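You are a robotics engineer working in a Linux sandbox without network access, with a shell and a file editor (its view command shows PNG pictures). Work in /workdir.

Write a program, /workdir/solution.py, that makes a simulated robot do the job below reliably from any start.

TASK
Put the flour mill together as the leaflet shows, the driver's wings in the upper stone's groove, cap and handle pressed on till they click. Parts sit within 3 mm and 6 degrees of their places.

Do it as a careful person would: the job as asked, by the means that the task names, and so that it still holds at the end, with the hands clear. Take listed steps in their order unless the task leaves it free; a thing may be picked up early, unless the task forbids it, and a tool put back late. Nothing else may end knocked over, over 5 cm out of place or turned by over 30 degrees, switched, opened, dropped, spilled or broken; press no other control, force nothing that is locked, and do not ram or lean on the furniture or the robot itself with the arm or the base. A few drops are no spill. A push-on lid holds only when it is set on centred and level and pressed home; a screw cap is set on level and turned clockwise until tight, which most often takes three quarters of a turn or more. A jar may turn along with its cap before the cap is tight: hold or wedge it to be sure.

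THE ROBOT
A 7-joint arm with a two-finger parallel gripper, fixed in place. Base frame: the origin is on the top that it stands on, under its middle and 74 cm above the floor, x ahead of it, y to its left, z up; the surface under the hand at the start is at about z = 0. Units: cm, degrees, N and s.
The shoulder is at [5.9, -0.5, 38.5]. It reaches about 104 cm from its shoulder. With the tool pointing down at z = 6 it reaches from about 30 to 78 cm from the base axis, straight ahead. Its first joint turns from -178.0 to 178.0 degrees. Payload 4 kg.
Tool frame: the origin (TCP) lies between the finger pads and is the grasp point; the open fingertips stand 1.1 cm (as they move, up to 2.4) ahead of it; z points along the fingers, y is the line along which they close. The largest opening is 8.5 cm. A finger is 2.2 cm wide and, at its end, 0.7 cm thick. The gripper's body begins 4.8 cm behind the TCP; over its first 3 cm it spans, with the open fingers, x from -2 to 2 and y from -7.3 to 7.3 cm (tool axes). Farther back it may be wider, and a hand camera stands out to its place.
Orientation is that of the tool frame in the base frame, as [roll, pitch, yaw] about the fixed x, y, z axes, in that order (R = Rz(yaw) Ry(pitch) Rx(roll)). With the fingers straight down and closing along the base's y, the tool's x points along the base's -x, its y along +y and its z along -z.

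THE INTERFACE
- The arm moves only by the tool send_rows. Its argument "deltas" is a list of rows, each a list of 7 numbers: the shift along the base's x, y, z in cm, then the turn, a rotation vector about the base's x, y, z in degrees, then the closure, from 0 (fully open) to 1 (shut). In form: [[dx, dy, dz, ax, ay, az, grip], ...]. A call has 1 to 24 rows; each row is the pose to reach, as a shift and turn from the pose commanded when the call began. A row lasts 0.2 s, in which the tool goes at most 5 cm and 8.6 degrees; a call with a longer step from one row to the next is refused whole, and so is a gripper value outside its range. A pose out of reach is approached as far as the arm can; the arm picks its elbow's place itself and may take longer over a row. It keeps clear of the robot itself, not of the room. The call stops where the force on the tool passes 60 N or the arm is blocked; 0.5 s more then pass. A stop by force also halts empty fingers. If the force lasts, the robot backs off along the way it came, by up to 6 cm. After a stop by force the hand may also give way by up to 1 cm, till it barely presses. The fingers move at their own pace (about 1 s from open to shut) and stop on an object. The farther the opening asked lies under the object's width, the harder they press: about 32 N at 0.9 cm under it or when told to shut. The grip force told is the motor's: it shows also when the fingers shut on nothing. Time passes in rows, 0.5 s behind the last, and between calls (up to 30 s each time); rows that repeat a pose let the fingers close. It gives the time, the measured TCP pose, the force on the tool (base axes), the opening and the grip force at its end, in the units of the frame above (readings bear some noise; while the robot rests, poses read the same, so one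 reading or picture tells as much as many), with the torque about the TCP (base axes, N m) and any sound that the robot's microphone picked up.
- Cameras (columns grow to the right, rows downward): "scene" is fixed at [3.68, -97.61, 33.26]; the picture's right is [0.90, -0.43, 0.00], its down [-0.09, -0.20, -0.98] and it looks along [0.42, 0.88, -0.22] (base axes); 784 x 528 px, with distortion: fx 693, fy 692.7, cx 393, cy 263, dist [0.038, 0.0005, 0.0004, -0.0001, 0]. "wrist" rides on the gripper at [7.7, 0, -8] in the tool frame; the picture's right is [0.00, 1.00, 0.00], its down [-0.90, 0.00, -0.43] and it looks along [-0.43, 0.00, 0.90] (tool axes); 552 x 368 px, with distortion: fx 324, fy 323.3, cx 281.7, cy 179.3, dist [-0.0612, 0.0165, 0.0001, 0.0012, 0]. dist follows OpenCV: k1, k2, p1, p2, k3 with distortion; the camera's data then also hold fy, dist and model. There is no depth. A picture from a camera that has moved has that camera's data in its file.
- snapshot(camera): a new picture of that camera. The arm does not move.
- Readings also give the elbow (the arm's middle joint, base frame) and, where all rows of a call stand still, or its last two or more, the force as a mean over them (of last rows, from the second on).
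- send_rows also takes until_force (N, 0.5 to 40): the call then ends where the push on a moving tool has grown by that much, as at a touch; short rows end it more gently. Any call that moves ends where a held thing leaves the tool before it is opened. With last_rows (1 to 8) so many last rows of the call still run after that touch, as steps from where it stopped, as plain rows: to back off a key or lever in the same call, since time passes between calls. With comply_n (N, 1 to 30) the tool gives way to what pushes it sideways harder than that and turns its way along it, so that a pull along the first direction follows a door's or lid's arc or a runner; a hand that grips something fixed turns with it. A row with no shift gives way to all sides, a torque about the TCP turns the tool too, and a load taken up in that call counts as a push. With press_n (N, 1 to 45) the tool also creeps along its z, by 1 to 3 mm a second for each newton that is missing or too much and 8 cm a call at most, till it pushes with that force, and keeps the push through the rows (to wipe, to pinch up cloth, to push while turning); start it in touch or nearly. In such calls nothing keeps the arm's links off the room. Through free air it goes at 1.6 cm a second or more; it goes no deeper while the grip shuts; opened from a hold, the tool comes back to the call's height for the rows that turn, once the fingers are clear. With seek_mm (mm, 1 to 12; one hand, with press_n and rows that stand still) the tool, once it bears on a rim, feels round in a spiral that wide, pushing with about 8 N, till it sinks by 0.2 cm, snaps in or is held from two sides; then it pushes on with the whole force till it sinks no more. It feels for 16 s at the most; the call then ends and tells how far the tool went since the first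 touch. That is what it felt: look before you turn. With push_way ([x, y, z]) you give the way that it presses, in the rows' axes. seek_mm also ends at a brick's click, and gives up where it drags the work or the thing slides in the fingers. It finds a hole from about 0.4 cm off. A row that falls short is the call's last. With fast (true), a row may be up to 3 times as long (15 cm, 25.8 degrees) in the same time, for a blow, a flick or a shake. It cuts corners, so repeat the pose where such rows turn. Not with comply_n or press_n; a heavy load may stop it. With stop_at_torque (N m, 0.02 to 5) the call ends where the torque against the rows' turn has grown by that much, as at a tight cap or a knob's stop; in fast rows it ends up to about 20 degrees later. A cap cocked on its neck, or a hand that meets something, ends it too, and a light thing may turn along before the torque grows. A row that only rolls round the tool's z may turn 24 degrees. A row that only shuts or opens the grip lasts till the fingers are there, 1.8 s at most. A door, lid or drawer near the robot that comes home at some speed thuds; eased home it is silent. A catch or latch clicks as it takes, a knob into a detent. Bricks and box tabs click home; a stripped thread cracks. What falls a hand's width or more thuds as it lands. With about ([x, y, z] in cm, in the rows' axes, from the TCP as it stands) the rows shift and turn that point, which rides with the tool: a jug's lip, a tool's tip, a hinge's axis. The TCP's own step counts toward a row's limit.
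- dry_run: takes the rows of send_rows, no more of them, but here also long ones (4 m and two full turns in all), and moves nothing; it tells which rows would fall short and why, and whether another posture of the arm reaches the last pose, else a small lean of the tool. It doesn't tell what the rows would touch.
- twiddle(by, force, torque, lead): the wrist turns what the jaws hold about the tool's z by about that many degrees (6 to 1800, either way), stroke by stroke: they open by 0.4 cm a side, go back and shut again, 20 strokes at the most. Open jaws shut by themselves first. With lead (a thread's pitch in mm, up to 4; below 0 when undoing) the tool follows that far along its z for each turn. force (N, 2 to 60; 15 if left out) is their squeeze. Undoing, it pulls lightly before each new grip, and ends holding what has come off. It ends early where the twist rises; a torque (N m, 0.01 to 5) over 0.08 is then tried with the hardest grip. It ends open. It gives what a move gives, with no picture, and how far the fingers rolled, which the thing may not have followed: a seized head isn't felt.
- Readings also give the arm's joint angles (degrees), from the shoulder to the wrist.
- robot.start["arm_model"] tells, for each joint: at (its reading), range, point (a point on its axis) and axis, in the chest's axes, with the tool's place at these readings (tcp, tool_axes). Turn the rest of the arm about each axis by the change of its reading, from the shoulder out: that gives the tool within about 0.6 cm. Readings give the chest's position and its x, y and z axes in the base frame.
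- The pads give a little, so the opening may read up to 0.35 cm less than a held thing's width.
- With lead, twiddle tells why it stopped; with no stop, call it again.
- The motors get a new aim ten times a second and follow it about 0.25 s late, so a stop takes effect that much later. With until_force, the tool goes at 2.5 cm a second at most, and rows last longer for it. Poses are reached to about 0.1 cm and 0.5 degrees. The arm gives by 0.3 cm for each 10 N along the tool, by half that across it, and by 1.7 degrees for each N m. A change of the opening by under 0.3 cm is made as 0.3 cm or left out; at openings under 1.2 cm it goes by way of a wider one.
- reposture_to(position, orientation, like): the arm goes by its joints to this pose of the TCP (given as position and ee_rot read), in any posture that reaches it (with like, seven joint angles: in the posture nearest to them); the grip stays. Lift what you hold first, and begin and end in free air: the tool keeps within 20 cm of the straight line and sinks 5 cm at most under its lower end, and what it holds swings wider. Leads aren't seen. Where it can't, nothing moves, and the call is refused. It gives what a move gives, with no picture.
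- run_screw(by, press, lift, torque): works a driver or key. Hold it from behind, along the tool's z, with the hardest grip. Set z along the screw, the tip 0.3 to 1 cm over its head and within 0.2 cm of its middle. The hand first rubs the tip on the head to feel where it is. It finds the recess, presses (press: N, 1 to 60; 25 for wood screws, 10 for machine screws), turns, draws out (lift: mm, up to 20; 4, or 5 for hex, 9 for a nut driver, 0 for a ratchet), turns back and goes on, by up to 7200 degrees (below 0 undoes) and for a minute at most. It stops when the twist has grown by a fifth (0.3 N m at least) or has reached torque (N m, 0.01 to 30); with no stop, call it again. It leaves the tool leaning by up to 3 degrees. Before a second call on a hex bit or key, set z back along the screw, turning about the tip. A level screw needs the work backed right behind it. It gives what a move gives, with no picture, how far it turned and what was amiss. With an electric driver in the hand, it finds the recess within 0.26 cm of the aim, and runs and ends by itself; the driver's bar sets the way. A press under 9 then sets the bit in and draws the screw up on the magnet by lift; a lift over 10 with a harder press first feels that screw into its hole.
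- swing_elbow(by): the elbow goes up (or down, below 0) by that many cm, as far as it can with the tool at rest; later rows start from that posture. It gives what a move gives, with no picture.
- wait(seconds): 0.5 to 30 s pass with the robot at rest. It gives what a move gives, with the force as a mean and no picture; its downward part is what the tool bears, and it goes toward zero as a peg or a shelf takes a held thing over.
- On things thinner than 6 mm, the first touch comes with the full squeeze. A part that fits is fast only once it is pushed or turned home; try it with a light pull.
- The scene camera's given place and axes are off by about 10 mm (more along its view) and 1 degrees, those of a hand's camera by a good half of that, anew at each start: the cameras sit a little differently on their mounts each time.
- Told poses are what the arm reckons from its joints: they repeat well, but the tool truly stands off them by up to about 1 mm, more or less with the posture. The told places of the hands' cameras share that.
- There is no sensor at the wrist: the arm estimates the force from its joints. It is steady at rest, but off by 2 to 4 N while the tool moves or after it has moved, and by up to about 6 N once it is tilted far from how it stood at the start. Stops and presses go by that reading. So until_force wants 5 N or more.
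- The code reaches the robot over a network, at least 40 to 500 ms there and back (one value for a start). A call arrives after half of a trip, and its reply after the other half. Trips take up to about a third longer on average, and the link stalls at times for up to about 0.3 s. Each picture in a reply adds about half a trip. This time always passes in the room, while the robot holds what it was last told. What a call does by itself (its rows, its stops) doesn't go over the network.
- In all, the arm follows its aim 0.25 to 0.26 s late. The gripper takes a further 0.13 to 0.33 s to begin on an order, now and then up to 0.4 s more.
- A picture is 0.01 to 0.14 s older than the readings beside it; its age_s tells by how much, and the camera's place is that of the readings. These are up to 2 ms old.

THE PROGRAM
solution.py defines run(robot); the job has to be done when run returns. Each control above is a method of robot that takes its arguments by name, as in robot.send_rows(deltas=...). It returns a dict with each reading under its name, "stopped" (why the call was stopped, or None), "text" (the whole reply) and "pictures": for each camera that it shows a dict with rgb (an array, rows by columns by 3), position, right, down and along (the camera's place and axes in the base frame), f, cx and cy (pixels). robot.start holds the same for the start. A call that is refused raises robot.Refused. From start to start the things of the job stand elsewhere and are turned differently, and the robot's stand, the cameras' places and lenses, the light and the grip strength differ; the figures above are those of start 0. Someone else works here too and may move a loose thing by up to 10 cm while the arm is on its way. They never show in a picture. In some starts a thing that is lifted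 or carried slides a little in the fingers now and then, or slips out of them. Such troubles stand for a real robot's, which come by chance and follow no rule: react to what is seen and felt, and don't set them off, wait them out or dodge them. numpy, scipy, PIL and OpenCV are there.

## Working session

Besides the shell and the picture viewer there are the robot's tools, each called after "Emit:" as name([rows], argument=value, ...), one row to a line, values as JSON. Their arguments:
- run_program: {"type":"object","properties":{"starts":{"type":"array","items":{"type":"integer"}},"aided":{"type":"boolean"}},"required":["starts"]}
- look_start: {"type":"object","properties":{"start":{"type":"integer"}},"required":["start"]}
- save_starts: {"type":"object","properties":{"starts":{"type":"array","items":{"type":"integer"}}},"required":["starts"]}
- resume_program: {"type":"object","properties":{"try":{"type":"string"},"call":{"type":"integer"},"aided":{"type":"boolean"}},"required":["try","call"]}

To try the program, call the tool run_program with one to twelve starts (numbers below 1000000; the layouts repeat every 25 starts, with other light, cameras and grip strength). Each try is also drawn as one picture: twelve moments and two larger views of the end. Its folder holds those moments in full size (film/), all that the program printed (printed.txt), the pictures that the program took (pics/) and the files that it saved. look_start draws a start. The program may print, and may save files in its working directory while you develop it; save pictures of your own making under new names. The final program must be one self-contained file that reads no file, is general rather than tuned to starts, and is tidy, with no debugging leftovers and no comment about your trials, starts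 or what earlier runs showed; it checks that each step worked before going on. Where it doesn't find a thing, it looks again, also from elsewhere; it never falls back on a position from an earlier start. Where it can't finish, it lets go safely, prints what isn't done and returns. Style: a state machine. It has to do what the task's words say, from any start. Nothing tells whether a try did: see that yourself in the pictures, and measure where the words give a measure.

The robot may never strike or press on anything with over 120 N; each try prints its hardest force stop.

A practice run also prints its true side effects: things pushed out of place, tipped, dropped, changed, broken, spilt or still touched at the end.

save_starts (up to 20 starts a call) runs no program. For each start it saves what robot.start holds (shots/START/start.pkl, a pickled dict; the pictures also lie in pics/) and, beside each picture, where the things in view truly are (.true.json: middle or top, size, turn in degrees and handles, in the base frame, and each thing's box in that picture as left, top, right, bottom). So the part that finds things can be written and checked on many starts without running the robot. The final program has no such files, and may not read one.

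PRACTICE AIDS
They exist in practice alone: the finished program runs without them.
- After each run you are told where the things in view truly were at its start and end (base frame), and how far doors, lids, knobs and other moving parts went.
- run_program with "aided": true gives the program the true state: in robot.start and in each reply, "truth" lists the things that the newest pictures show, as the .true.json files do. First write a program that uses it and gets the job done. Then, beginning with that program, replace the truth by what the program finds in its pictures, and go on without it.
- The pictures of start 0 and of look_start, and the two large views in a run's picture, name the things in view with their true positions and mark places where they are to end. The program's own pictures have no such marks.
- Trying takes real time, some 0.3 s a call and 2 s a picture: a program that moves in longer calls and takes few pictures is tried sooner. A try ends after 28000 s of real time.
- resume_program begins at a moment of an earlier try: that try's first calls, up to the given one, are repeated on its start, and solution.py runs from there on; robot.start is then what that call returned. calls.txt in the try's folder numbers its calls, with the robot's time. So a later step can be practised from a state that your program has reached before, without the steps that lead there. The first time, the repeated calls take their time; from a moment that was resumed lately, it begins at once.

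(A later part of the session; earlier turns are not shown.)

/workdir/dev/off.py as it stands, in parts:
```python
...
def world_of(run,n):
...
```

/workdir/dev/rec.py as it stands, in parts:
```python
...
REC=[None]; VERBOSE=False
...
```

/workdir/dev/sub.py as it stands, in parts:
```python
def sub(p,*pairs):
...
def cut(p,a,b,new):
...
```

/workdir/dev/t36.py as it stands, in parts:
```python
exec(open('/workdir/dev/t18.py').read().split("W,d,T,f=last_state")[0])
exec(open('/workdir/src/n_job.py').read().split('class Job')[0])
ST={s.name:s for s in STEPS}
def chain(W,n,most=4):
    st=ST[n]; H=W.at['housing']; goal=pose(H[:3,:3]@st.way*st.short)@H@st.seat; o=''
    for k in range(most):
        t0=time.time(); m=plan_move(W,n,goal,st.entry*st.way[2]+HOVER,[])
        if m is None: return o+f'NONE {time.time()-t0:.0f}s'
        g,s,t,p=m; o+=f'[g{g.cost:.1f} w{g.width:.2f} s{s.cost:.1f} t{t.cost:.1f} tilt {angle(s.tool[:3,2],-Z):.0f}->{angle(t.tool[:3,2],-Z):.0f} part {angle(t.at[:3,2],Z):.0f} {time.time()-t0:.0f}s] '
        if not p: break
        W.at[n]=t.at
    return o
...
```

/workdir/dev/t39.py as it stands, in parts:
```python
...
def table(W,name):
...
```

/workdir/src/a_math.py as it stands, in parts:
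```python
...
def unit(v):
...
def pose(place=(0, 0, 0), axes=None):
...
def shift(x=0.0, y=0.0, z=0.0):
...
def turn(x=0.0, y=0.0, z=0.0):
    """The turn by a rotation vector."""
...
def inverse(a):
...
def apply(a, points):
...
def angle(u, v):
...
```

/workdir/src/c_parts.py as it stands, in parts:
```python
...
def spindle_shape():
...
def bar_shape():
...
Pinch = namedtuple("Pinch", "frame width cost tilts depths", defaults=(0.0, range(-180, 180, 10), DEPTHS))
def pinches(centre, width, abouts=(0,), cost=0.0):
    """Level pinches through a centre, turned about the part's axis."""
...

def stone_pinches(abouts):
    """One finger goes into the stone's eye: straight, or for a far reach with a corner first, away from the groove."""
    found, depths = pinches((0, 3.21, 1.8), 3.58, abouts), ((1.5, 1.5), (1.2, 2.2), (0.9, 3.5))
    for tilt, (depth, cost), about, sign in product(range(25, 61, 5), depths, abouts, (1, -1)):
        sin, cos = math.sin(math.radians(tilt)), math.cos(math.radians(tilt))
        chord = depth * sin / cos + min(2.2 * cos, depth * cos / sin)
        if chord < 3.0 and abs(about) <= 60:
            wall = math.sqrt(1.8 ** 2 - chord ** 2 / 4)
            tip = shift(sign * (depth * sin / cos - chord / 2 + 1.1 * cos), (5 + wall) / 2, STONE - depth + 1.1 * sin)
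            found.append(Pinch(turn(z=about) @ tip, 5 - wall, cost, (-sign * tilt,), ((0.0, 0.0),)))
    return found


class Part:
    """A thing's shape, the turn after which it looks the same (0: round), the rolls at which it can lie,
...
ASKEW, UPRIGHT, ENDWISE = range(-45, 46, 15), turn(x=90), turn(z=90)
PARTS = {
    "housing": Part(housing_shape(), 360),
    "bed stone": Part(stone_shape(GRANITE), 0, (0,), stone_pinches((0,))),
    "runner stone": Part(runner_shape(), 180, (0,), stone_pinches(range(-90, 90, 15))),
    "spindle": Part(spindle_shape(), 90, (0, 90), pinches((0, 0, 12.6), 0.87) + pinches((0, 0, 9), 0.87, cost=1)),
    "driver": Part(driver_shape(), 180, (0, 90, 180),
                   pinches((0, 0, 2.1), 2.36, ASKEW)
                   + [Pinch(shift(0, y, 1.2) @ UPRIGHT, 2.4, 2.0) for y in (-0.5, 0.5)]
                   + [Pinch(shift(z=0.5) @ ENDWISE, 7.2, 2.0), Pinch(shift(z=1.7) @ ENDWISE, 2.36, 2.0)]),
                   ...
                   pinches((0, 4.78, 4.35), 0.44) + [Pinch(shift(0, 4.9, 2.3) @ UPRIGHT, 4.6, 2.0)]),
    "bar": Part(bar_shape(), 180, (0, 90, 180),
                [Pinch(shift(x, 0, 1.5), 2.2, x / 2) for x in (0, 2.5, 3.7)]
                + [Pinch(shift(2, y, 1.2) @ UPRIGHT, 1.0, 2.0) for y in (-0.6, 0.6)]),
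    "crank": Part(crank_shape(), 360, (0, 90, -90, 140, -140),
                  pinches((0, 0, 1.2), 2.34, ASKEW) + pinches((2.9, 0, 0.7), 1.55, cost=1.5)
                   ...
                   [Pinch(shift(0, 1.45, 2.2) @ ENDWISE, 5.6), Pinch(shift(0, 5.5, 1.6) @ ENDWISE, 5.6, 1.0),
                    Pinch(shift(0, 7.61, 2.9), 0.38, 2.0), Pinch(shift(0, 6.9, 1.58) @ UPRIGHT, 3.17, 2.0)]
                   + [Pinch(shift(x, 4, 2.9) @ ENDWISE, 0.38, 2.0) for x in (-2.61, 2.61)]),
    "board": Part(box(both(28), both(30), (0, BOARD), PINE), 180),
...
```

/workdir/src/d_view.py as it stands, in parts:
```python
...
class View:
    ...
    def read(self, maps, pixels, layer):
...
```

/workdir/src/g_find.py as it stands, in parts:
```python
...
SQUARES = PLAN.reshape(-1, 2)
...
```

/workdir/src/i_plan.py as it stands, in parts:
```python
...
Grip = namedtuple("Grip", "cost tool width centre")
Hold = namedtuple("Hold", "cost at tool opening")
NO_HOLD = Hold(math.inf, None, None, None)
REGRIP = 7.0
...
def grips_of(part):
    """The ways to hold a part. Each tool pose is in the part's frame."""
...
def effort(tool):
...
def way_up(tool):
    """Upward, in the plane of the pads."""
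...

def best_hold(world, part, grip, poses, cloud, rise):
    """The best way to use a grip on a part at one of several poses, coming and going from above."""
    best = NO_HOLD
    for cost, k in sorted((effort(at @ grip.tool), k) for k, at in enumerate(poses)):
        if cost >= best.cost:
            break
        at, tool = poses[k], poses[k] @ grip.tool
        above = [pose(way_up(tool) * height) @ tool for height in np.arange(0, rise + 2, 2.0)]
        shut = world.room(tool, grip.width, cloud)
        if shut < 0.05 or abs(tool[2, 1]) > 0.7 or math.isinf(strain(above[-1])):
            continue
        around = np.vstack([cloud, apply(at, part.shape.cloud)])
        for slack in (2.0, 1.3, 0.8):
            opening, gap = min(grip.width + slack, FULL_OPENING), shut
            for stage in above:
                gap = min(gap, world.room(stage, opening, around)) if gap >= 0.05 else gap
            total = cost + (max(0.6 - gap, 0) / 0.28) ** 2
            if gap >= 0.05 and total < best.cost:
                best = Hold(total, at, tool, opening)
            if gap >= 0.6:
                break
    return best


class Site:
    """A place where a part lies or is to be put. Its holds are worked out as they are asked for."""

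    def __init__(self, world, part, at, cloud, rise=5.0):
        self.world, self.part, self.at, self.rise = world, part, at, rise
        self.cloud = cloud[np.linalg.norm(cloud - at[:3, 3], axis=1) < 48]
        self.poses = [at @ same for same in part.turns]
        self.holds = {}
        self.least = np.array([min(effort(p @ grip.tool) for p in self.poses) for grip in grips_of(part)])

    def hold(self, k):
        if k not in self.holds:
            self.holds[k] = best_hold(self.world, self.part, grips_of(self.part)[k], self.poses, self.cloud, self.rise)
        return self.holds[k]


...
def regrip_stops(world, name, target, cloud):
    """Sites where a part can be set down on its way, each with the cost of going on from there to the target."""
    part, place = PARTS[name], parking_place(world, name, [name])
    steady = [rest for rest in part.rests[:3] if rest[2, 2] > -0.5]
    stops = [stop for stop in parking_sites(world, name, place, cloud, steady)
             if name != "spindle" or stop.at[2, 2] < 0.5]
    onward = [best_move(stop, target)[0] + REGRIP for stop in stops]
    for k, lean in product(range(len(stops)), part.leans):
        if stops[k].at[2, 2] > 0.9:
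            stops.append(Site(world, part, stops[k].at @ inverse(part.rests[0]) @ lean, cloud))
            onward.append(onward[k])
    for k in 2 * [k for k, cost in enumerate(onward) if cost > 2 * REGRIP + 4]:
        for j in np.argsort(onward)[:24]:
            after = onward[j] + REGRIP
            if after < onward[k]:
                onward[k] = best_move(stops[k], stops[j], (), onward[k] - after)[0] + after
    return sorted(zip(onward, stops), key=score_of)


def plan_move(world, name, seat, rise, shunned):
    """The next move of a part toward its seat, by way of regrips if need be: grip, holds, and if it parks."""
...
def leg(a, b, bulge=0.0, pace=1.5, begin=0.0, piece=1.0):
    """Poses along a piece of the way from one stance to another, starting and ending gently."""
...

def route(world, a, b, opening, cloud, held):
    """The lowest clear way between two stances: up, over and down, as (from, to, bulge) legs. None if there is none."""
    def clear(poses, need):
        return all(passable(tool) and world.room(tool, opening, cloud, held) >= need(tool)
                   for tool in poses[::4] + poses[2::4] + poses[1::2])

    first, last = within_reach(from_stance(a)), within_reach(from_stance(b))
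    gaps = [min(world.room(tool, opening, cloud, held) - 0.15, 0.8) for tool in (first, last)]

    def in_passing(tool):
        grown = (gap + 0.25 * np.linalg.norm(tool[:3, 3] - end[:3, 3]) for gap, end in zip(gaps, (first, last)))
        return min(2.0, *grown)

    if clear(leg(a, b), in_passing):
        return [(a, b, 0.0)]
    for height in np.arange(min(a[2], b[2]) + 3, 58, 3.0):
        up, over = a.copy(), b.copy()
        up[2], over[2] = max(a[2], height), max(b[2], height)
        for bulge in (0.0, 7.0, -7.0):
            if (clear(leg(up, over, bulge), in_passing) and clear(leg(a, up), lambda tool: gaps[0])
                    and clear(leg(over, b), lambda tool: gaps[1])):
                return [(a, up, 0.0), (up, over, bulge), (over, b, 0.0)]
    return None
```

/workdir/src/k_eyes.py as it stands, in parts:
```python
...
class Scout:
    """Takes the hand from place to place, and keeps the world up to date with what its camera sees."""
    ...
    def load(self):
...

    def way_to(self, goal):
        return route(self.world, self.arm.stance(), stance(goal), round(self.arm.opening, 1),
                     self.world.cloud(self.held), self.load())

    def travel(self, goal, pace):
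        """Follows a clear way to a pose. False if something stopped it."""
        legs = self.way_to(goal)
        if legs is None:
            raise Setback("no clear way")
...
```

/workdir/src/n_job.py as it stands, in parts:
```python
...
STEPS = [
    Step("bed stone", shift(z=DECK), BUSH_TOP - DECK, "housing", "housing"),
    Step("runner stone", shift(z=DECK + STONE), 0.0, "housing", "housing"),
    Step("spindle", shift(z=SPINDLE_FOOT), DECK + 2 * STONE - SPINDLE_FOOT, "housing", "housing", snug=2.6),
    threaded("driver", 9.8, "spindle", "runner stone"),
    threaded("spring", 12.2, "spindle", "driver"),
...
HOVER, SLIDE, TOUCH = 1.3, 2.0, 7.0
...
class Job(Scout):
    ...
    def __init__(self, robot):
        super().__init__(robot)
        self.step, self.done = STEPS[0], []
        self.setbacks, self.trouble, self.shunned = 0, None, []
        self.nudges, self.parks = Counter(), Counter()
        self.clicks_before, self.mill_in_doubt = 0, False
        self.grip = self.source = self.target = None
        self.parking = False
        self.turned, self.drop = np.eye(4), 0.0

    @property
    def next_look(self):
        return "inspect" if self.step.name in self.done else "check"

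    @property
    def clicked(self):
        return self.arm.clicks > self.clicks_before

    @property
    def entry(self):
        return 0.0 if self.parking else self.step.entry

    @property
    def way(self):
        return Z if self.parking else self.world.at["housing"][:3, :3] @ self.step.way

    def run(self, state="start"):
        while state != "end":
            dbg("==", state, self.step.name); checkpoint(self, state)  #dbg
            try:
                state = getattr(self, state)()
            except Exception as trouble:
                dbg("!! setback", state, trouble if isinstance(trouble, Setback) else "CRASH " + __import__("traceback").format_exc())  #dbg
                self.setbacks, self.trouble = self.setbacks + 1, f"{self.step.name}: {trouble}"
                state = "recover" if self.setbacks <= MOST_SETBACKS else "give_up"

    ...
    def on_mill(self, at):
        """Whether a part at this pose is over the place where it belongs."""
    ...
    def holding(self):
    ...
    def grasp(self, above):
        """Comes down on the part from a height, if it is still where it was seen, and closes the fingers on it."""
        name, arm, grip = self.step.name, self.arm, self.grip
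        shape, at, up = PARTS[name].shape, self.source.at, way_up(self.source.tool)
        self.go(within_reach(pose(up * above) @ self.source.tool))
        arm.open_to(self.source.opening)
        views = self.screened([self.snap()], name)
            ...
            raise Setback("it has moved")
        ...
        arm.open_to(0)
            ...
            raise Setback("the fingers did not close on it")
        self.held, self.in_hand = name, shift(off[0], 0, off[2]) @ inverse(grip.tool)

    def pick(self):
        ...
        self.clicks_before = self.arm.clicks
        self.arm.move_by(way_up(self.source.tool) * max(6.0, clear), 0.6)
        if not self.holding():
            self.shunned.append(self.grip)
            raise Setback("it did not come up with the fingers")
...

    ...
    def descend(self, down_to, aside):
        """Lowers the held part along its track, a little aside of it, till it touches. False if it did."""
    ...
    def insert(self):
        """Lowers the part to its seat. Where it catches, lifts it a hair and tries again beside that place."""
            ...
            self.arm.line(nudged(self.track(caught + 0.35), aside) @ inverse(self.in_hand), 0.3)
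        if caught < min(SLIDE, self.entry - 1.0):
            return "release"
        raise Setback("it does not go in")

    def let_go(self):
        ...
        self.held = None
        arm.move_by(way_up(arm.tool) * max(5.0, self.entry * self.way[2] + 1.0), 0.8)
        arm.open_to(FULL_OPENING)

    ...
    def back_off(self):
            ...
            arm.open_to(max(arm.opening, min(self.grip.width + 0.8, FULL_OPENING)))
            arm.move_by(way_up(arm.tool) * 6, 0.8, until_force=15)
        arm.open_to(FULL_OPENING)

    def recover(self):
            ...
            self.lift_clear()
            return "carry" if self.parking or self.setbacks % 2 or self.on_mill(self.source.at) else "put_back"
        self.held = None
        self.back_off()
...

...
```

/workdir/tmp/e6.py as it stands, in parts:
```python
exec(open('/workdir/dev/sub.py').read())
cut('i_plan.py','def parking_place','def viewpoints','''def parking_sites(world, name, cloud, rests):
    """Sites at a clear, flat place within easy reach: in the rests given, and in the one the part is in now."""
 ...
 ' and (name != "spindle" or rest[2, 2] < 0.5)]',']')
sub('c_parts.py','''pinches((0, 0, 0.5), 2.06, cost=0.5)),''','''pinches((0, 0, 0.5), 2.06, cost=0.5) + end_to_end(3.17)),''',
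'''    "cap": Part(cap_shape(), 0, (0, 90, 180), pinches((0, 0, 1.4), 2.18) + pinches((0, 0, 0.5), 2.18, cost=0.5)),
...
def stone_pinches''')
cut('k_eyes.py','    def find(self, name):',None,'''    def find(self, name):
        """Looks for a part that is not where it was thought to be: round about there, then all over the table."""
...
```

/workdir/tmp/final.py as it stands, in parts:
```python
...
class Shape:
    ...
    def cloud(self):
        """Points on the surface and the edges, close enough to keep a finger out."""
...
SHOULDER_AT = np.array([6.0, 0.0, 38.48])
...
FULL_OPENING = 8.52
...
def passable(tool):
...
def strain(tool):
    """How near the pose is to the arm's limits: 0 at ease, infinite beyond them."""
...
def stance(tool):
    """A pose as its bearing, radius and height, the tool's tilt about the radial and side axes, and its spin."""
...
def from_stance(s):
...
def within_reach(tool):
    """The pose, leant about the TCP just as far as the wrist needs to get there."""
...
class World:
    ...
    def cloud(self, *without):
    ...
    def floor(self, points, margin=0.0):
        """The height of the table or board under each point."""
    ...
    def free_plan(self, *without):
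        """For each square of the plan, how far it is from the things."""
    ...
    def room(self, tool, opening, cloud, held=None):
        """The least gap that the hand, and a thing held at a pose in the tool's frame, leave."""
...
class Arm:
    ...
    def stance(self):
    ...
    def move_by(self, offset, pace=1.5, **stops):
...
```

View /workdir/tmp/m.png

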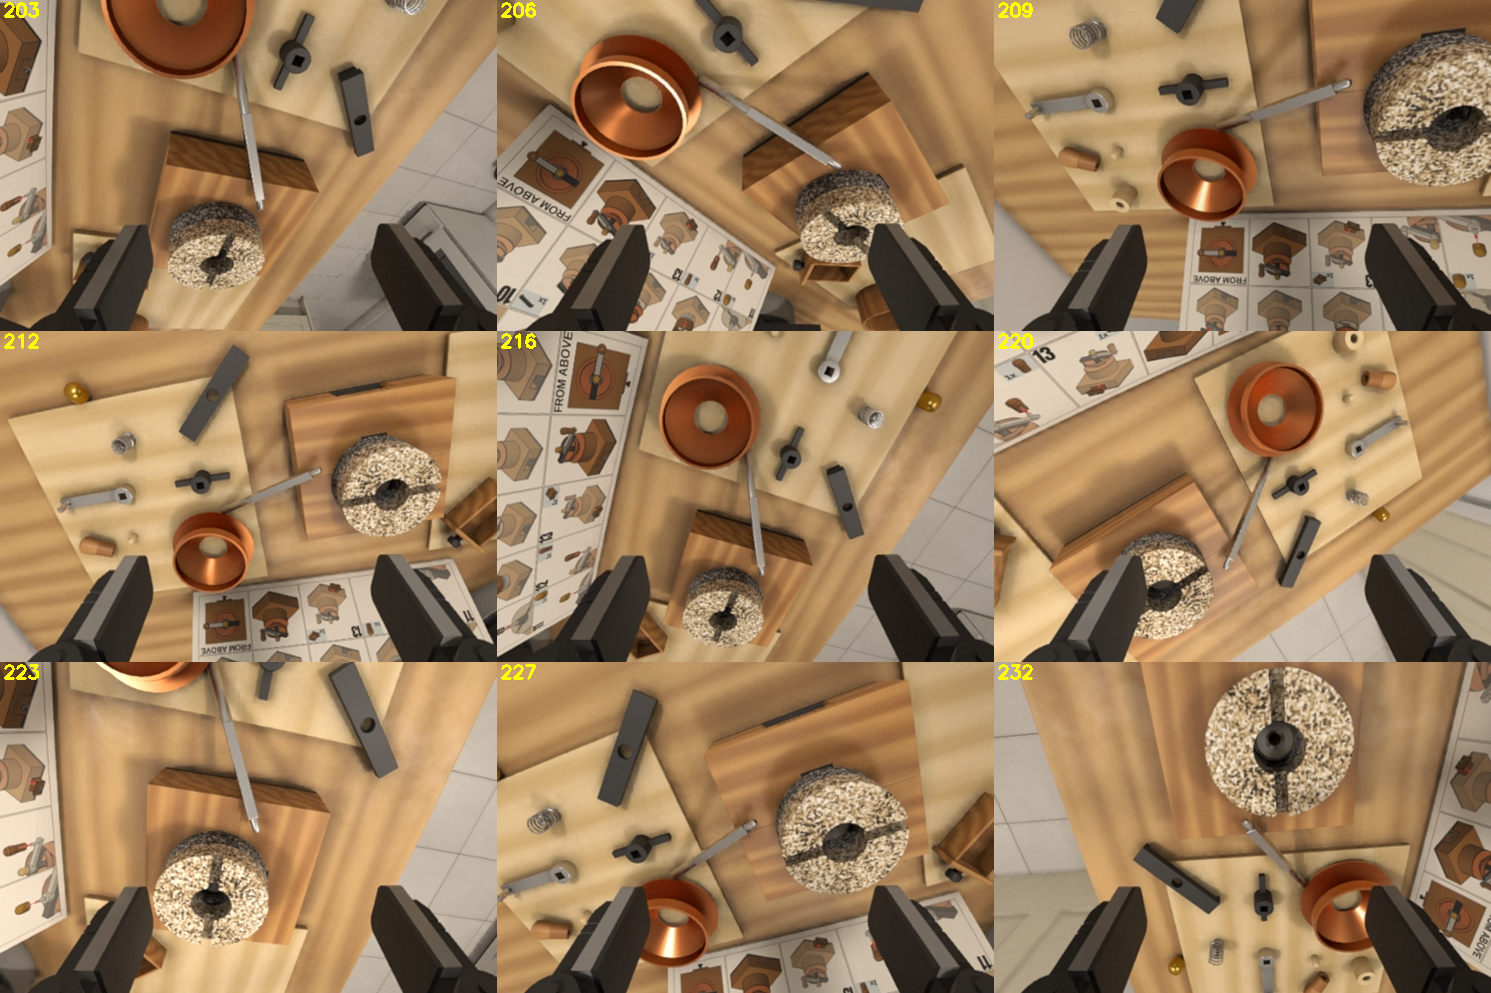

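```bash
cd /workdir && grep -n 'def snaps' -A3 dev/t33.py; cat >> dev/off.py <<'E'
def snaps(run,n,count):
    return [k for k in sorted(int(f[-8:-4]) for f in glob.glob(f'runs/{run}/s0*.pkl')+glob.glob(f'runs/{run}/s1*.pkl')) if k>n][:count]
def scout(run,n):
    W,d,T=world_of(run,n); S=Scout.__new__(Scout); S.world=W; S.held=None; S.passed_over=d['passed_over']; S.mount=d['mount']; S.table=d['table']
    class F: truth=dict(T); log=open('/dev/null','w'); n=0
    REC[0]=F; return S
E
sed -i "1s,.*,exec(open('dev/off.py').read())," dev/t44.py; python dev/t44.py
```

```text
3:def snaps(run,n,k): return [m for m in sorted(int(f[-8:-4]) for f in glob.glob(f'runs/{run}/s[0-9]*.pkl')) if m<=n][-k:]
4-if __name__=='__main__':
5-  ims=[]
6-  for c in sys.argv[1:]:
033_start19 0.48 9s at [53.9   2.54  4.71] yaw 50.1 tilt 65.5
033_start19 0.49 9s at [53.77  2.44  4.58] yaw -19.4 tilt 65.1
[250, 253, 256, 259, 262, 265, 268, 271, 276, 279, 282, 286, 292, 297, 302, 306]
033_start19 0.46 14s at [53.86  2.33  4.75] yaw 35.2 tilt 65.3
029_start0 0.51 8s at [61.19 -4.43  4.6 ] yaw 38.0 tilt 65.5 ERR [ -6.31 -23.83  -4.2 ] y-7.0 t65 ***
```

View /workdir/tmp/m.png

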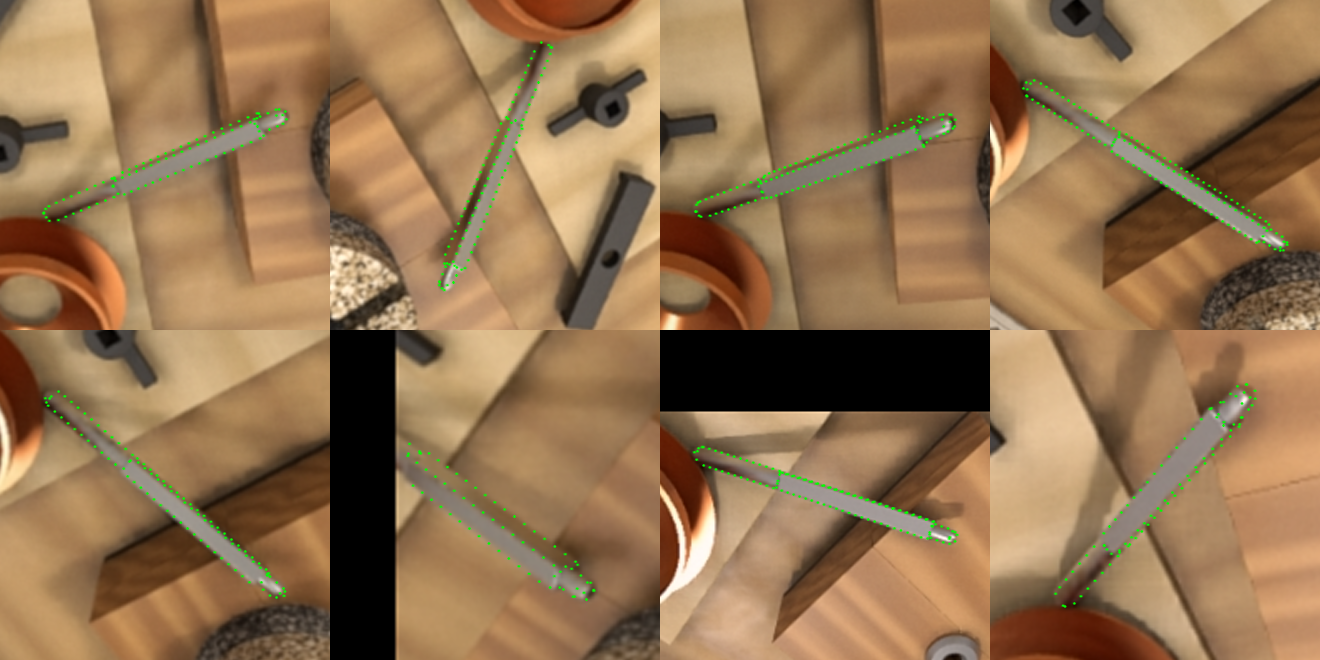

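```bash
cd /workdir && python - <<'E'
import sys; sys.path.insert(0,'dev')
from sub import *
sub('c_parts.py','"bar": Part(bar_shape(), 180, (0, 90, 180),','"bar": Part(bar_shape(), 180, (0, (0, 90), 90, 180),')
cut('i_plan.py','def route(world',None,'''def route(world, a, b, opening, cloud, held):
    """The lowest clear way between two stances: up, over and down, as (from, to, bulge) legs. None if there is none."""
    def clear(poses, need):
        return all(passable(tool) and world.room(tool, opening, cloud, held) >= need(tool)
                   for tool in poses[::4] + poses[2::4] + poses[1::2])

    first, last = within_reach(from_stance(a)), within_reach(from_stance(b))
    gaps = [min(world.room(tool, opening, cloud, held) - 0.15, 0.8) for tool in (first, last)]

    def in_passing(tool):
        grown = (gap + 0.25 * np.linalg.norm(tool[:3, 3] - end[:3, 3]) for gap, end in zip(gaps, (first, last)))
        return min(2.0, *grown)

    if clear(leg(a, b), in_passing):
        return [(a, b, 0.0)]
    for height in np.arange(min(a[2], b[2]) + 3, 58, 3.0):
        up, over = a.copy(), b.copy()
        up[2], over[2] = max(a[2], height), max(b[2], height)
        for bulge in (0.0, 7.0, -7.0):
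            if (clear(leg(up, over, bulge), in_passing) and clear(leg(a, up), lambda tool: gaps[0])
                    and clear(leg(over, b), lambda tool: gaps[1])):
                return [(a, up, 0.0), (up, over, bulge), (over, b, 0.0)]
    return None


def low_start(world, a, b, opening, cloud, held):
    """Legs that take a load as far toward a higher stance as it can go close over the table."""
    best, legs = 0.0, []
    for rise in np.arange(0, min(b[2] - a[2] - 4, 7), 1.5):
        up, over, share = a.copy(), b.copy(), 0.0
        up[2] = over[2] = a[2] + rise
        for further in np.linspace(0, 1, 31)[1:]:
            tool = within_reach(from_stance(up + (over - up) * further))
            if not passable(tool) or world.room(tool, opening, cloud, held) < min(1.0 + 12 * further, 2.4):
                break
            share = further
        if share - 0.05 * rise > max(best, 0.15):
            best, legs = share - 0.05 * rise, [(a, up, 0.0), (up, up + (over - up) * share, 0.0)]
    return legs
''')
sub('k_eyes.py','''    def way_to(self, goal):
        return route(self.world, self.arm.stance(), stance(goal), round(self.arm.opening, 1),
                     self.world.cloud(self.held), self.load())
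''','''    def way_to(self, goal):
        """The legs of a clear way to a pose, or None. A load stays low for as long as it can."""
        here, there = self.arm.stance(), stance(goal)
        bulk = round(self.arm.opening, 1), self.world.cloud(self.held), self.load()
        first = low_start(self.world, here, there, *bulk) if self.held else []
        rest = first and route(self.world, first[-1][1], there, *bulk)
        return first + rest if rest else route(self.world, here, there, *bulk)
''')
sub('n_job.py','''        self.arm.move_by(way_up(self.source.tool) * max(6.0, clear), 0.6)
        if not self.holding():
''','''        if self.overreach:
            inward = unit((SHOULDER_AT - at[:3, 3]) * (1, 1, 0))
            self.arm.move_by(Z * 6 + inward * self.overreach, 0.12)
        else:
            self.arm.move_by(way_up(self.source.tool) * max(clear, 6.0 if self.held == "spindle" else 3.5), 0.6)
        if not self.holding():
''','''    def run(self, state="start"):
''','''    @property
    def overreach(self):
        """By how much a stone lay farther out than the shoulder lifts it with ease."""
        return max(stance(self.source.tool)[1] - 86, 0) * self.step.name.endswith("stone")

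    def run(self, state="start"):
''','''            return "carry" if self.parking or self.setbacks % 2 or self.on_mill(self.source.at) else "put_back"
''','''            go_on = self.parking or self.setbacks % 2 or self.on_mill(self.source.at) or self.overreach
            return "carry" if go_on else "put_back"
''','''        if caught < min(SLIDE, self.entry - 1.0):
            return "release"
''','''        if caught < min(SLIDE, self.entry - 1.0):
            self.descend(-1.0, np.zeros(6))
            return "release"
''')
E
cat dev/t36.py; cat > dev/t45.py <<'E'
exec(open('dev/off.py').read()); exec(open('src/n_job.py').read())
import time
run,n=sys.argv[1].split(':'); W0,d,T=world_of(run,int(n)); H=W0.at['housing']; rng=np.random.default_rng(int(sys.argv[2]))
for step in STEPS:
    name=step.name; part=PARTS[name]
    if sys.argv[3:] and name not in sys.argv[3:]: continue
    for r,rest in enumerate(part.rests):
        if name=='spindle' and r==0: continue
        res=[]
        for trial in range(2):
            W,_,_=world_of(run,int(n))
            for s in STEPS[:STEPS.index(step)]: W.at[s.name]=H@s.seat
            del W.at[name]; free=np.minimum(W.free_plan(),W.table).ravel(); rad=np.linalg.norm(SQUARES-SHOULDER_AT[:2],axis=1); size=part.shape.radius
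            ok=np.flatnonzero((free>size+1)&(np.linalg.norm(SQUARES-H[:2,3],axis=1)<38)&(rad<85)&(rad>30)&(W.floor(SQUARES,size)==W.floor(SQUARES,-size)))
            p=SQUARES[rng.choice(ok)]; W.at[name]=shift(*p,W.floor(p[None])[0])@turn(z=rng.uniform(0,360))@rest; chain=[]; t0=time.time()
            for k in range(6):
                mv=plan_move(W,name,pose(H[:3,:3]@step.way*step.short)@H@step.seat,step.entry*step.way[2]+HOVER,[])
                if mv is None: chain.append('NONE'); break
                g,s,t,park=mv; chain.append(f'{g.cost:.1f}+{s.cost:.0f}+{t.cost:.0f}'+(f'>{angle(t.at[:3,2],Z):.0f}' if park else '')); W.at[name]=t.at
                if not park: break
            res.append(f'{p.astype(int)} '+' '.join(chain)+f' {time.time()-t0:.0f}s')
        print(name,f'{angle(rest[:3,2],Z):.0f}/{r}:',' | '.join(res),flush=True)
E
(timeout 3000 python dev/t45.py 033_start13:100 1 > tmp/t45a.txt 2>&1 &) ; (timeout 3000 python dev/t45.py 033_start19:100 2 > tmp/t45b.txt 2>&1 &) ; sleep 240; cat tmp/t45a.txt tmp/t45b.txt
```

```text
exec(open('/workdir/dev/t18.py').read().split("W,d,T,f=last_state")[0])
exec(open('/workdir/src/n_job.py').read().split('class Job')[0])
ST={s.name:s for s in STEPS}
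def chain(W,n,most=4):
    st=ST[n]; H=W.at['housing']; goal=pose(H[:3,:3]@st.way*st.short)@H@st.seat; o=''
    for k in range(most):
        t0=time.time(); m=plan_move(W,n,goal,st.entry*st.way[2]+HOVER,[])
        if m is None: return o+f'NONE {time.time()-t0:.0f}s'
        g,s,t,p=m; o+=f'[g{g.cost:.1f} w{g.width:.2f} s{s.cost:.1f} t{t.cost:.1f} tilt {angle(s.tool[:3,2],-Z):.0f}->{angle(t.tool[:3,2],-Z):.0f} part {angle(t.at[:3,2],Z):.0f} {time.time()-t0:.0f}s] '
        if not p: break
        W.at[n]=t.at
    return o
if __name__=='__main__':
  for c in sys.argv[1:]:
    s,n,name=c.split(':'); run=s if '_' in s else f'029_start{s}'; name=name.replace('_',' '); W,d,T=world_of(run,int(n)+1); at=W.at[name]
    print(c,apply(at,PARTS[name].shape.middle).round(1),round(angle(at[:3,2],Z)),T[TN[name]]['centre'],T[TN[name]]['tilt']); 
    if os.environ.get('WHY'): why(W,name)
    print('  ',chain(W,name),flush=True)
bed stone 0/0: [ 40 -24] 2.0+0+1 6s | [ 41 -25] 2.0+0+1 6s
runner stone 0/0: [57 29] 0.6+0+0 3s | [ 66 -16] 0.6+0+0 1s
spindle 90/1: [ 33 -30] NONE 1s | [ 37 -29] NONE 1s
driver 0/0: [ 31 -29] 2.0+0+2 5s | [ 28 -27] 2.0+0+2 4s
driver 90/1: [ 65 -20] 3.2+0+0>90 5.2+7+4 38s | [39  1] 5.2+1+0>90 5.2+7+4 37s
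driver 180/2: [ 32 -27] 5.2+1+6>90 5.2+6+2>0 2.0+0+2 60s | [ 43 -23] 5.2+1+6>90 5.2+5+2>0 2.0+0+2 60s
bed stone 0/0: [ 57 -19] 2.0+0+1 7s | [ 31 -25] 3.2+0+0 6s
runner stone 0/0: [ 31 -23] 0.9+1+1 5s | [ 26 -25] 0.9+1+1 1s
spindle 90/1: [ 36 -24] NONE 1s | [ 29 -29] NONE 1s
driver 0/0: [ 29 -25] 2.0+0+2 6s | [ 45 -34] 2.0+0+2 7s
driver 90/1: [ 54 -23] 3.2+0+0>90 5.2+6+2>0 2.0+0+2 41s | [ 36 -43] 5.2+6+2>0 2.0+0+2 20s
driver 180/2: [ 30 -33] 5.2+3+4>90 5.2+6+2>0 2.0+0+2 51s | [42  9] 2.6+0+0>180 5.2+3+3>90 5.2+6+2>0 2.0+0+2 88s
```

```bash
cd /workdir && sleep 570; tail -n +7 tmp/t45a.txt; tail -n +7 tmp/t45b.txt
```

```text
spring 0/0: [79 -5] 0.2+0+1 12s | [ 39 -34] 0.2+0+1 14s
spring 90/1: [ 31 -32] 3.2+0+0>90 3.2+2+3 35s | [ 42 -40] 3.2+2+3 2s
hoop 0/0: [ 37 -27] 0.2+1+1 8s | [ 44 -25] 0.2+1+1 8s
hoop 90/1: [ 42 -25] NONE 18s | [ 31 -32] NONE 18s
hopper 0/0: [ 34 -31] 1.2+0+1 6s | [ 36 -31] 1.2+0+1 6s
hopper 103/1: [ 34 -25] NONE 11s | [56 32] NONE 8s
hopper 180/2: [ 34 -30] NONE 9s | [ 27 -27] NONE 9s
bar 0/0: [ 33 -26] 3.2+0+0 3s | [ 27 -22] 3.2+0+0 1s
bar 90/1: [ 31 -31] 1.4+4+1 1s | [ 39 -28] 1.9+1+2 1s
bar 90/2: [ 39 -30] 4.0+1+4>90 1.9+2+2 21s | [ 36 -26] 4.0+1+4>90 1.9+2+1 19s
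bar 180/3: [ 27 -24] NONE 18s | [ 29 -25] NONE 17s
crank 0/0: [ 70 -12] 2.0+0+0 3s | [70 12] 2.0+0+0 1s
crank 90/1: [ 38 -27] 5.2+6+3 20s | [ 32 -26] 5.2+7+3 19s
crank 90/2: [66 15] 3.5+0+3>48 5.2+1+0 26s | [72 13] 4.7+0+2>48 5.2+1+0 25s
crank 140/3: [65  9] NONE 28s | [ 35 -31] NONE 21s
crank 140/4: [ 34 -29] NONE 22s | [68 13] NONE 29s
cap 0/0: [ 58 -28] 1.2+0+0 6s | [42  5] 2.0+0+0 3s
cap 90/1: [86 -2] 3.2+1+1>90 3.2+1+4 29s | [83 11] 3.5+1+0>90 3.2+1+4 30s
cap 180/2: [ 49 -24] 3.7+4+2>90 3.2+1+4 49s | [79 -7] 3.7+2+4>90 3.2+1+4 49s
handle 0/0: [79 10] 0.0+0+0 1s | [ 27 -24] 0.0+0+0 1s
handle 85/1: [83  9] 2.0+1+3 2s | [76  6] 2.0+1+3 2s
spring 0/0: [ 39 -27] 0.2+0+1 18s | [39  3] 0.6+1+1 8s
spring 90/1: [ 51 -29] 3.2+1+3 2s | [ 45 -30] 3.7+0+0>90 3.2+2+3 45s
hoop 0/0: [ 37 -24] 0.2+1+1 10s | [ 27 -29] 0.2+1+1 10s
hoop 90/1: [ 30 -29] NONE 19s | [ 32 -30] NONE 19s
hopper 0/0: [59 11] 1.2+0+1 8s | [ 26 -29] 1.2+0+1 7s
hopper 103/1: [ 31 -28] NONE 10s | [56 18] NONE 9s
hopper 180/2: [ 33 -27] NONE 9s | [ 31 -25] NONE 8s
bar 0/0: [ 27 -30] 2.0+0+1 1s | [ 31 -25] 3.2+0+0 1s
bar 90/1: [ 24 -29] 1.4+2+8 0s | [58 13] 1.2+1+3 2s
bar 90/2: [ 36 -23] 3.2+1+5>90 1.9+3+0 18s | [ 29 -26] 3.2+1+5>90 1.9+3+0 18s
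bar 180/3: [ 28 -32] NONE 17s | [ 25 -32] NONE 16s
crank 0/0: [58 18] 2.0+0+0 2s | [54 15] 2.0+0+0 1s
crank 90/1: [ 54 -22] 5.2+5+4 17s | [ 35 -21] 4.7+0+2>48 5.2+7+3 36s
crank 90/2: [ 26 -31] 4.7+0+2>48 5.2+1+1 18s | [65  4] 3.5+0+3>48 5.2+1+0 26s
crank 140/3: [74 13] NONE 28s | [ 28 -33] NONE 20s
crank 140/4: [ 27 -25] NONE 20s | [ 26 -29] NONE 22s
cap 0/0: [46  9] 2.0+0+0 4s | [ 29 -26] 2.0+0+0 3s
cap 90/1: [ 59 -19] 3.2+1+4 3s | [ 59 -17] 3.2+1+4 4s
cap 180/2: [68  5] 3.7+2+4>90 3.2+1+4 50s | [64 15] 3.7+2+4>90 3.2+1+4 51s
handle 0/0: [ 34 -16] 0.0+0+0 1s | [ 55 -17] 0.0+0+0 1s
handle 85/1: [ 29 -26] 3.2+4+3 2s | [62 13] 2.0+1+3 3s
```

```bash
cd /workdir && tail -n +29 tmp/t45a.txt; tail -n +29 tmp/t45b.txt; pkill -f t45.py; python - <<'E'
import sys; sys.path.insert(0,'dev')
from sub import *
sub('c_parts.py','''def stone_pinches(abouts):''','''def corner_pinches(centre, width, half, flats):
    """Slanted pinches of a thing that lies flat, half high, with a corner of each pad just over the table."""
    return [Pinch(pose(centre), width, 3.5, (flat + slant,), ((depth, 0.0),))
            for flat, slant in product(flats, (-50, -40, -30, -20, 0, 20, 30, 40, 50))
            for depth in [(half - 0.13 - 1.1 * abs(math.sin(math.radians(slant)))) / math.cos(math.radians(slant))]]


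def stone_pinches(abouts):''',
'''    "spindle": Part(spindle_shape(), 90, (0, 90), pinches((0, 0, 12.6), 0.87) + pinches((0, 0, 9), 0.87, cost=1)),
''','''    "spindle": Part(spindle_shape(), 90, (0, 90),
                    pinches((0, 0, 12.6), 0.87) + pinches((0, 0, 9), 0.87, cost=1)
                    + corner_pinches((0, 0, 11), 0.87, 0.45, (90, -90))),
''','''                [Pinch(shift(x, 0, 1.5), 2.2, x / 2) for x in (0, 2.5, 3.7)]
''','''                [Pinch(shift(x, 0, 1.5), 2.2, x / 2) for x in (0, 2.5, 3.7)]
                + corner_pinches((1, 0, 1.2), 2.2, 0.5, (180,))
''')
sub('i_plan.py','''Hold = namedtuple("Hold", "cost at tool opening")
NO_HOLD = Hold(math.inf, None, None, None)''','''Hold = namedtuple("Hold", "cost at tool opening way")
NO_HOLD = Hold(math.inf, None, None, None, None)''')
cut('i_plan.py','def best_hold','class Site','''def best_hold(world, part, grip, poses, cloud, rise):
    """The best way to use a grip on a part at one of several poses. The open hand comes and goes from above,
    or, where no rise is needed, along the fingers."""
    best = NO_HOLD
    for cost, k in sorted((effort(at @ grip.tool), k) for k, at in enumerate(poses)):
        if cost >= best.cost:
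            break
        at, tool = poses[k], poses[k] @ grip.tool
        shut = world.room(tool, grip.width, cloud)
        if shut < 0.05 or abs(tool[2, 1]) > 0.8:
            continue
        around = np.vstack([cloud, apply(at, part.shape.cloud)])
        ways = [(way_up(tool), 0.0)] + [(-tool[:3, 2], 1.0)] * (not rise and angle(way_up(tool), -tool[:3, 2]) > 15)
        for (way, dearer), slack in product(ways, (2.0, 1.3, 0.8)):
            above = [pose(way * height) @ tool for height in np.arange(0, max(rise, 5) + 2, 2.0)]
            if cost + dearer >= best.cost or math.isinf(strain(above[-1])):
                continue
            opening, gap = min(grip.width + slack, FULL_OPENING), shut
            for stage in above:
                gap = min(gap, world.room(stage, opening, around)) if gap >= 0.05 else gap
            total = cost + dearer + (max(0.6 - gap, 0) / 0.28) ** 2
            if gap >= 0.05 and total < best.cost:
                best = Hold(total, at, tool, opening, way)
    return best


''')
sub('i_plan.py','cloud, rise=5.0):','cloud, rise=0.0):')
sub('n_job.py','''self.source.at, way_up(self.source.tool)
''','''self.source.at, self.source.way
        self.way_out = up
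''','''        arm.move_by(way_up(arm.tool) * max(5.0, self.entry * self.way[2] + 1.0), 0.8)''','''        self.way_out = self.target.way
        arm.move_by(self.way_out * max(5.0, self.entry * self.way[2] + 1.0), 0.8)''',
'''            arm.move_by(way_up(arm.tool) * 6, 0.8, until_force=15)''','''            arm.move_by(self.way_out * 6, 0.8, until_force=15)''',
'''        self.turned, self.drop = np.eye(4), 0.0

''','''        self.turned, self.drop, self.way_out = np.eye(4), 0.0, Z

''','''        self.held, self.in_hand = name, shift(off[0], 0, off[2]) @ inverse(grip.tool)
''','''        self.held, self.in_hand, self.way_out = name, shift(off[0], 0, off[2]) @ inverse(grip.tool), way_up(tool)
''')
E
grep -n 'way_out' src/n_job.py
sed -i "s/^        if name=='spindle' and r==0: continue/        if name=='spindle' and r==0 or os.environ.get('ODD') and r==0: continue/" dev/t45.py
(ODD=1 timeout 3000 python dev/t45.py 033_start13:100 1 spindle hoop hopper bar > tmp/t45a.txt 2>&1 &) ; (ODD=1 timeout 3000 python dev/t45.py 033_start19:100 2 spindle crank drawer > tmp/t45b.txt 2>&1 &) ; sleep 420; cat tmp/t45a.txt tmp/t45b.txt
```

```text
drawer 0/0: [74 12] 3.2+0+1 3s | [73  5] 0.2+0+0>0 3.2+0+1 21s
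drawer 90/1: [ 38 -22] NONE 18s | [ 32 -27] NONE 17s
drawer 0/0: [ 25 -26] 3.2+2+1 3s | [ 22 -29] 3.2+0+1 1s
drawer 90/1: [59 10] NONE 26s | [67  9] NONE 20s
drawer 90/2: [54 14] NONE 16s | [74 12] NONE 17s
49:        self.turned, self.drop, self.way_out = np.eye(4), 0.0, Z
213:        self.way_out = up
232:        self.held, self.in_hand, self.way_out = name, shift(off[0], 0, off[2]) @ inverse(grip.tool), way_up(tool)
351:        self.way_out = self.target.way
352:        arm.move_by(self.way_out * max(5.0, self.entry * self.way[2] + 1.0), 0.8)
550:            arm.move_by(self.way_out * 6, 0.8, until_force=15)
spindle 90/1: [ 34 -30] 3.5+4+2 1s | [ 34 -29] 3.5+4+2 0s
hoop 90/1: [ 39 -27] 0.2+3+1 5s | [ 43 -24] 0.2+4+1 3s
hopper 103/1: [ 31 -25] 2.0+4+1 2s | [61 16] 2.0+3+1 1s
hopper 180/2: [ 28 -27] NONE 11s | [ 26 -24] NONE 10s
bar 90/1: [62 15] 1.9+1+2 4s | [ 33 -33] 1.4+0+0>90 1.9+2+1 19s
bar 90/2: [ 29 -29] 4.0+1+4>90 1.9+2+1 20s | [ 35 -29] 4.0+1+3>90 1.9+2+2 19s
bar 180/3: [64 15] 3.5+4+1>90 1.9+1+2 25s | [ 30 -24] 3.5+4+3>90 1.9+2+2 22s
spindle 90/1: [ 34 -26] 3.5+4+2 1s | [ 29 -27] 3.5+3+3>90 3.5+5+2 5s
crank 90/1: [54 13] 3.5+0+3>48 5.2+1+0 31s | [ 25 -25] 4.7+0+3>48 5.2+1+0 20s
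crank 90/2: [75 14] 3.5+0+3>48 5.2+1+0 27s | [ 28 -27] 4.7+0+2>48 5.2+1+1 20s
crank 140/3: [ 29 -34] 4.7+4+4>48 5.2+1+0 25s | [61 12] 4.7+2+3>48 5.2+1+0 32s
crank 140/4: [64 10] 4.7+2+2>140 4.7+2+2>48 5.2+1+0 63s | [ 39 -24] 4.7+2+2>48 5.2+1+1 25s
drawer 90/1: [ 29 -31] 2.2+5+1>0 3.2+0+1 15s | [60 10] 2.6+3+1>0 3.2+0+1 18s
drawer 90/2: [ 32 -20] 4.0+4+2>0 3.2+0+1 15s | [ 33 -28] 2.6+3+3>0 3.2+0+1 14s
drawer 90/3: [57 17] NONE 20s | [54 14] NONE 20s
drawer 180/4: [73 15] NONE 18s | [ 31 -26] NONE 14s
```

```bash
cd /workdir && pgrep -fa t45; cat > dev/t46.py <<'E'
exec(open('dev/off.py').read()); exec(open('src/n_job.py').read())
W,d,T=world_of('033_start19',100); part=PARTS['drawer']; del W.at['drawer']
for r in (3,4):
  at=shift(34,-27,0)@turn(z=30)@part.rests[r]; W.at['drawer']=at; cloud=W.cloud('drawer'); S=Site(W,part,at,cloud)
  print(r,at[:3,:3].round(1).tolist(),apply(at,part.shape.corners)[:,2].max())
  G=grips_of(part); seen={}
  for k,g in enumerate(G):
    if np.isfinite(S.least[k]) and np.isfinite(S.hold(k).cost): seen.setdefault((tuple(g.centre.round(1).tolist()),g.width),set()).add(round(math.degrees(math.atan2(g.tool[1,2],-g.tool[2,2]))))
  for k,v in seen.items(): print('  ',k,sorted(v))
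E
python dev/t46.py
```

```text
3 [[0.9, -0.0, -0.5], [0.5, 0.0, 0.9], [0.0, -1.0, 0.0]] 10.1
4 [[0.9, 0.5, 0.0], [0.5, -0.9, -0.0], [0.0, 0.0, -1.0]] 3.680000000000001
```

```bash
cd /workdir && cat >> dev/t46.py <<'E'
  from collections import Counter
  why=Counter()
  for k,g in enumerate(G):
    key=(tuple(g.centre.round(1).tolist()),g.width); tool=at@g.tool
    if not np.isfinite(S.least[k]): why[key,'effort']+=1; continue
    if W.room(tool,g.width,S.cloud)<0.05: why[key,'shut']+=1; continue
    around=np.vstack([S.cloud,apply(at,part.shape.cloud)])
    why[key,'open',round(float(W.room(tool,g.width+0.8,around)),1),round(float(min(W.room(pose(way_up(tool)*h)@tool,g.width+0.8,around) for h in (2,4,6))),1)]+=1
  for k,v in why.items(): print('    ',k,v)
E
python dev/t46.py | head -50
```

```text
3 [[0.9, -0.0, -0.5], [0.5, 0.0, 0.9], [0.0, -1.0, 0.0]] 10.1
     (((0.0, 1.4, 2.2), 5.6), 'effort') 106
     (((0.0, 5.5, 1.6), 5.6), 'effort') 311
     (((0.0, 5.5, 1.6), 5.6), 'shut') 13
     (((0.0, 7.6, 2.9), 0.38), 'effort') 120
     (((0.0, 6.9, 1.6), 3.17), 'effort') 268
     (((0.0, 6.9, 1.6), 3.17), 'shut') 16
     (((-2.6, 4.0, 2.9), 0.38), 'effort') 132
     (((2.6, 4.0, 2.9), 0.38), 'effort') 132
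4 [[0.9, 0.5, 0.0], [0.5, -0.9, -0.0], [0.0, 0.0, -1.0]] 3.680000000000001
     (((0.0, 1.4, 2.2), 5.6), 'effort') 90
     (((0.0, 1.4, 2.2), 5.6), 'shut') 16
     (((0.0, 5.5, 1.6), 5.6), 'shut') 42
     (((0.0, 5.5, 1.6), 5.6), 'effort') 282
     (((0.0, 7.6, 2.9), 0.38), 'effort') 120
     (((0.0, 6.9, 1.6), 3.17), 'effort') 284
     (((-2.6, 4.0, 2.9), 0.38), 'effort') 132
     (((2.6, 4.0, 2.9), 0.38), 'effort') 132
```

```bash
cd /workdir && python - <<'E'
import sys; sys.path.insert(0,'dev')
from sub import *
sub('i_plan.py','for rest in part.rests[:3] if','for rest in part.rests if')
sub('c_parts.py','''                    Pinch(shift(0, 7.61, 2.9), 0.38, 2.0), Pinch(shift(0, 6.9, 1.58) @ UPRIGHT, 3.17, 2.0)]
''','''                    Pinch(shift(0, 7.61, 2.9), 0.38, 2.0), Pinch(shift(0, 6.9, 1.58) @ UPRIGHT, 3.17, 2.0),
                    Pinch(shift(0, -0.28, 1.84) @ ENDWISE, 6.6, 2.5)]
''')
E
(ODD=1 timeout 3000 python dev/t45.py 033_start13:100 3 drawer handle > tmp/t45a.txt 2>&1 &) ; (ODD=1 timeout 3000 python dev/t45.py 033_start19:100 4 drawer spindle > tmp/t45b.txt 2>&1 &) ; sleep 330; cat tmp/t45a.txt tmp/t45b.txt; grep -n 'forearm' runs/033_start17/log.txt | cut -c1-420
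```

```text
handle 85/1: [75 14] 2.0+0+0>85 2.0+1+3 22s | [ 33 -37] 2.0+1+3 2s
handle 180/2: [78  6] 4.2+4+1>85 2.0+1+3 31s | [64 16] 4.2+4+1>85 2.0+1+3 31s
drawer 90/1: [62 14] 2.0+0+0>90 2.6+3+1>0 3.1+0+0 46s | [ 39 -29] 2.6+3+1>0 3.1+0+0 24s
drawer 90/2: [ 28 -27] 4.0+4+2>0 3.1+0+0 23s | [ 31 -30] 2.2+4+1>0 3.1+0+0 23s
drawer 90/3: [ 37 -23] 2.7+2+2 0s | [ 37 -19] 2.7+2+2 0s
drawer 180/4: [69 13] 1.2+0+1>180 1.6+1+3>90 2.7+3+2 51s | [79 12] 1.6+0+0>180 1.6+1+3>90 2.7+3+2 51s
spindle 90/1: [ 33 -27] 3.5+6+1 1s | [ 35 -24] 3.5+4+2 0s
drawer 90/1: [73 13] 2.6+5+1>0 3.1+0+0 23s | [ 25 -28] 2.0+1+0>90 2.6+4+1>0 3.1+0+0 36s
drawer 90/2: [60  8] 2.0+0+0>90 2.6+3+1>0 3.1+0+0 37s | [66 10] 3.2+4+3>0 3.1+0+0 20s
drawer 90/3: [ 29 -31] 2.7+2+2 0s | [56 15] 2.5+0+0>90 2.7+2+1 17s
drawer 180/4: [70 10] 1.2+0+0>180 1.6+1+2>90 2.7+2+1 41s | [ 34 -26] 2.2+3+3>90 2.7+4+1 21s
1075:  [637]  15x[-0.24,0.28,-0.22,1.39,-14.85,-55.57,0.0] p=[36.19,38.56,10.39] F=[-3.0,0.0,2.3] w=8.5 q=[83,58,40,90,-25,51,-22] stopped in row 15: the arm was blocked (forearm on something outside); the commanded pose is now the measured one ['the forearm leant on something,up to 74 N','hardest press of base,trunk or arm so far: 73 N','stops so far: 1','stopped in row 15: the arm was blocked (forearm on something 
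1076:!! setback pick stopped on the way: stopped in row 15: the arm was blocked (forearm on something outside); the commanded pose is now the measured one
```

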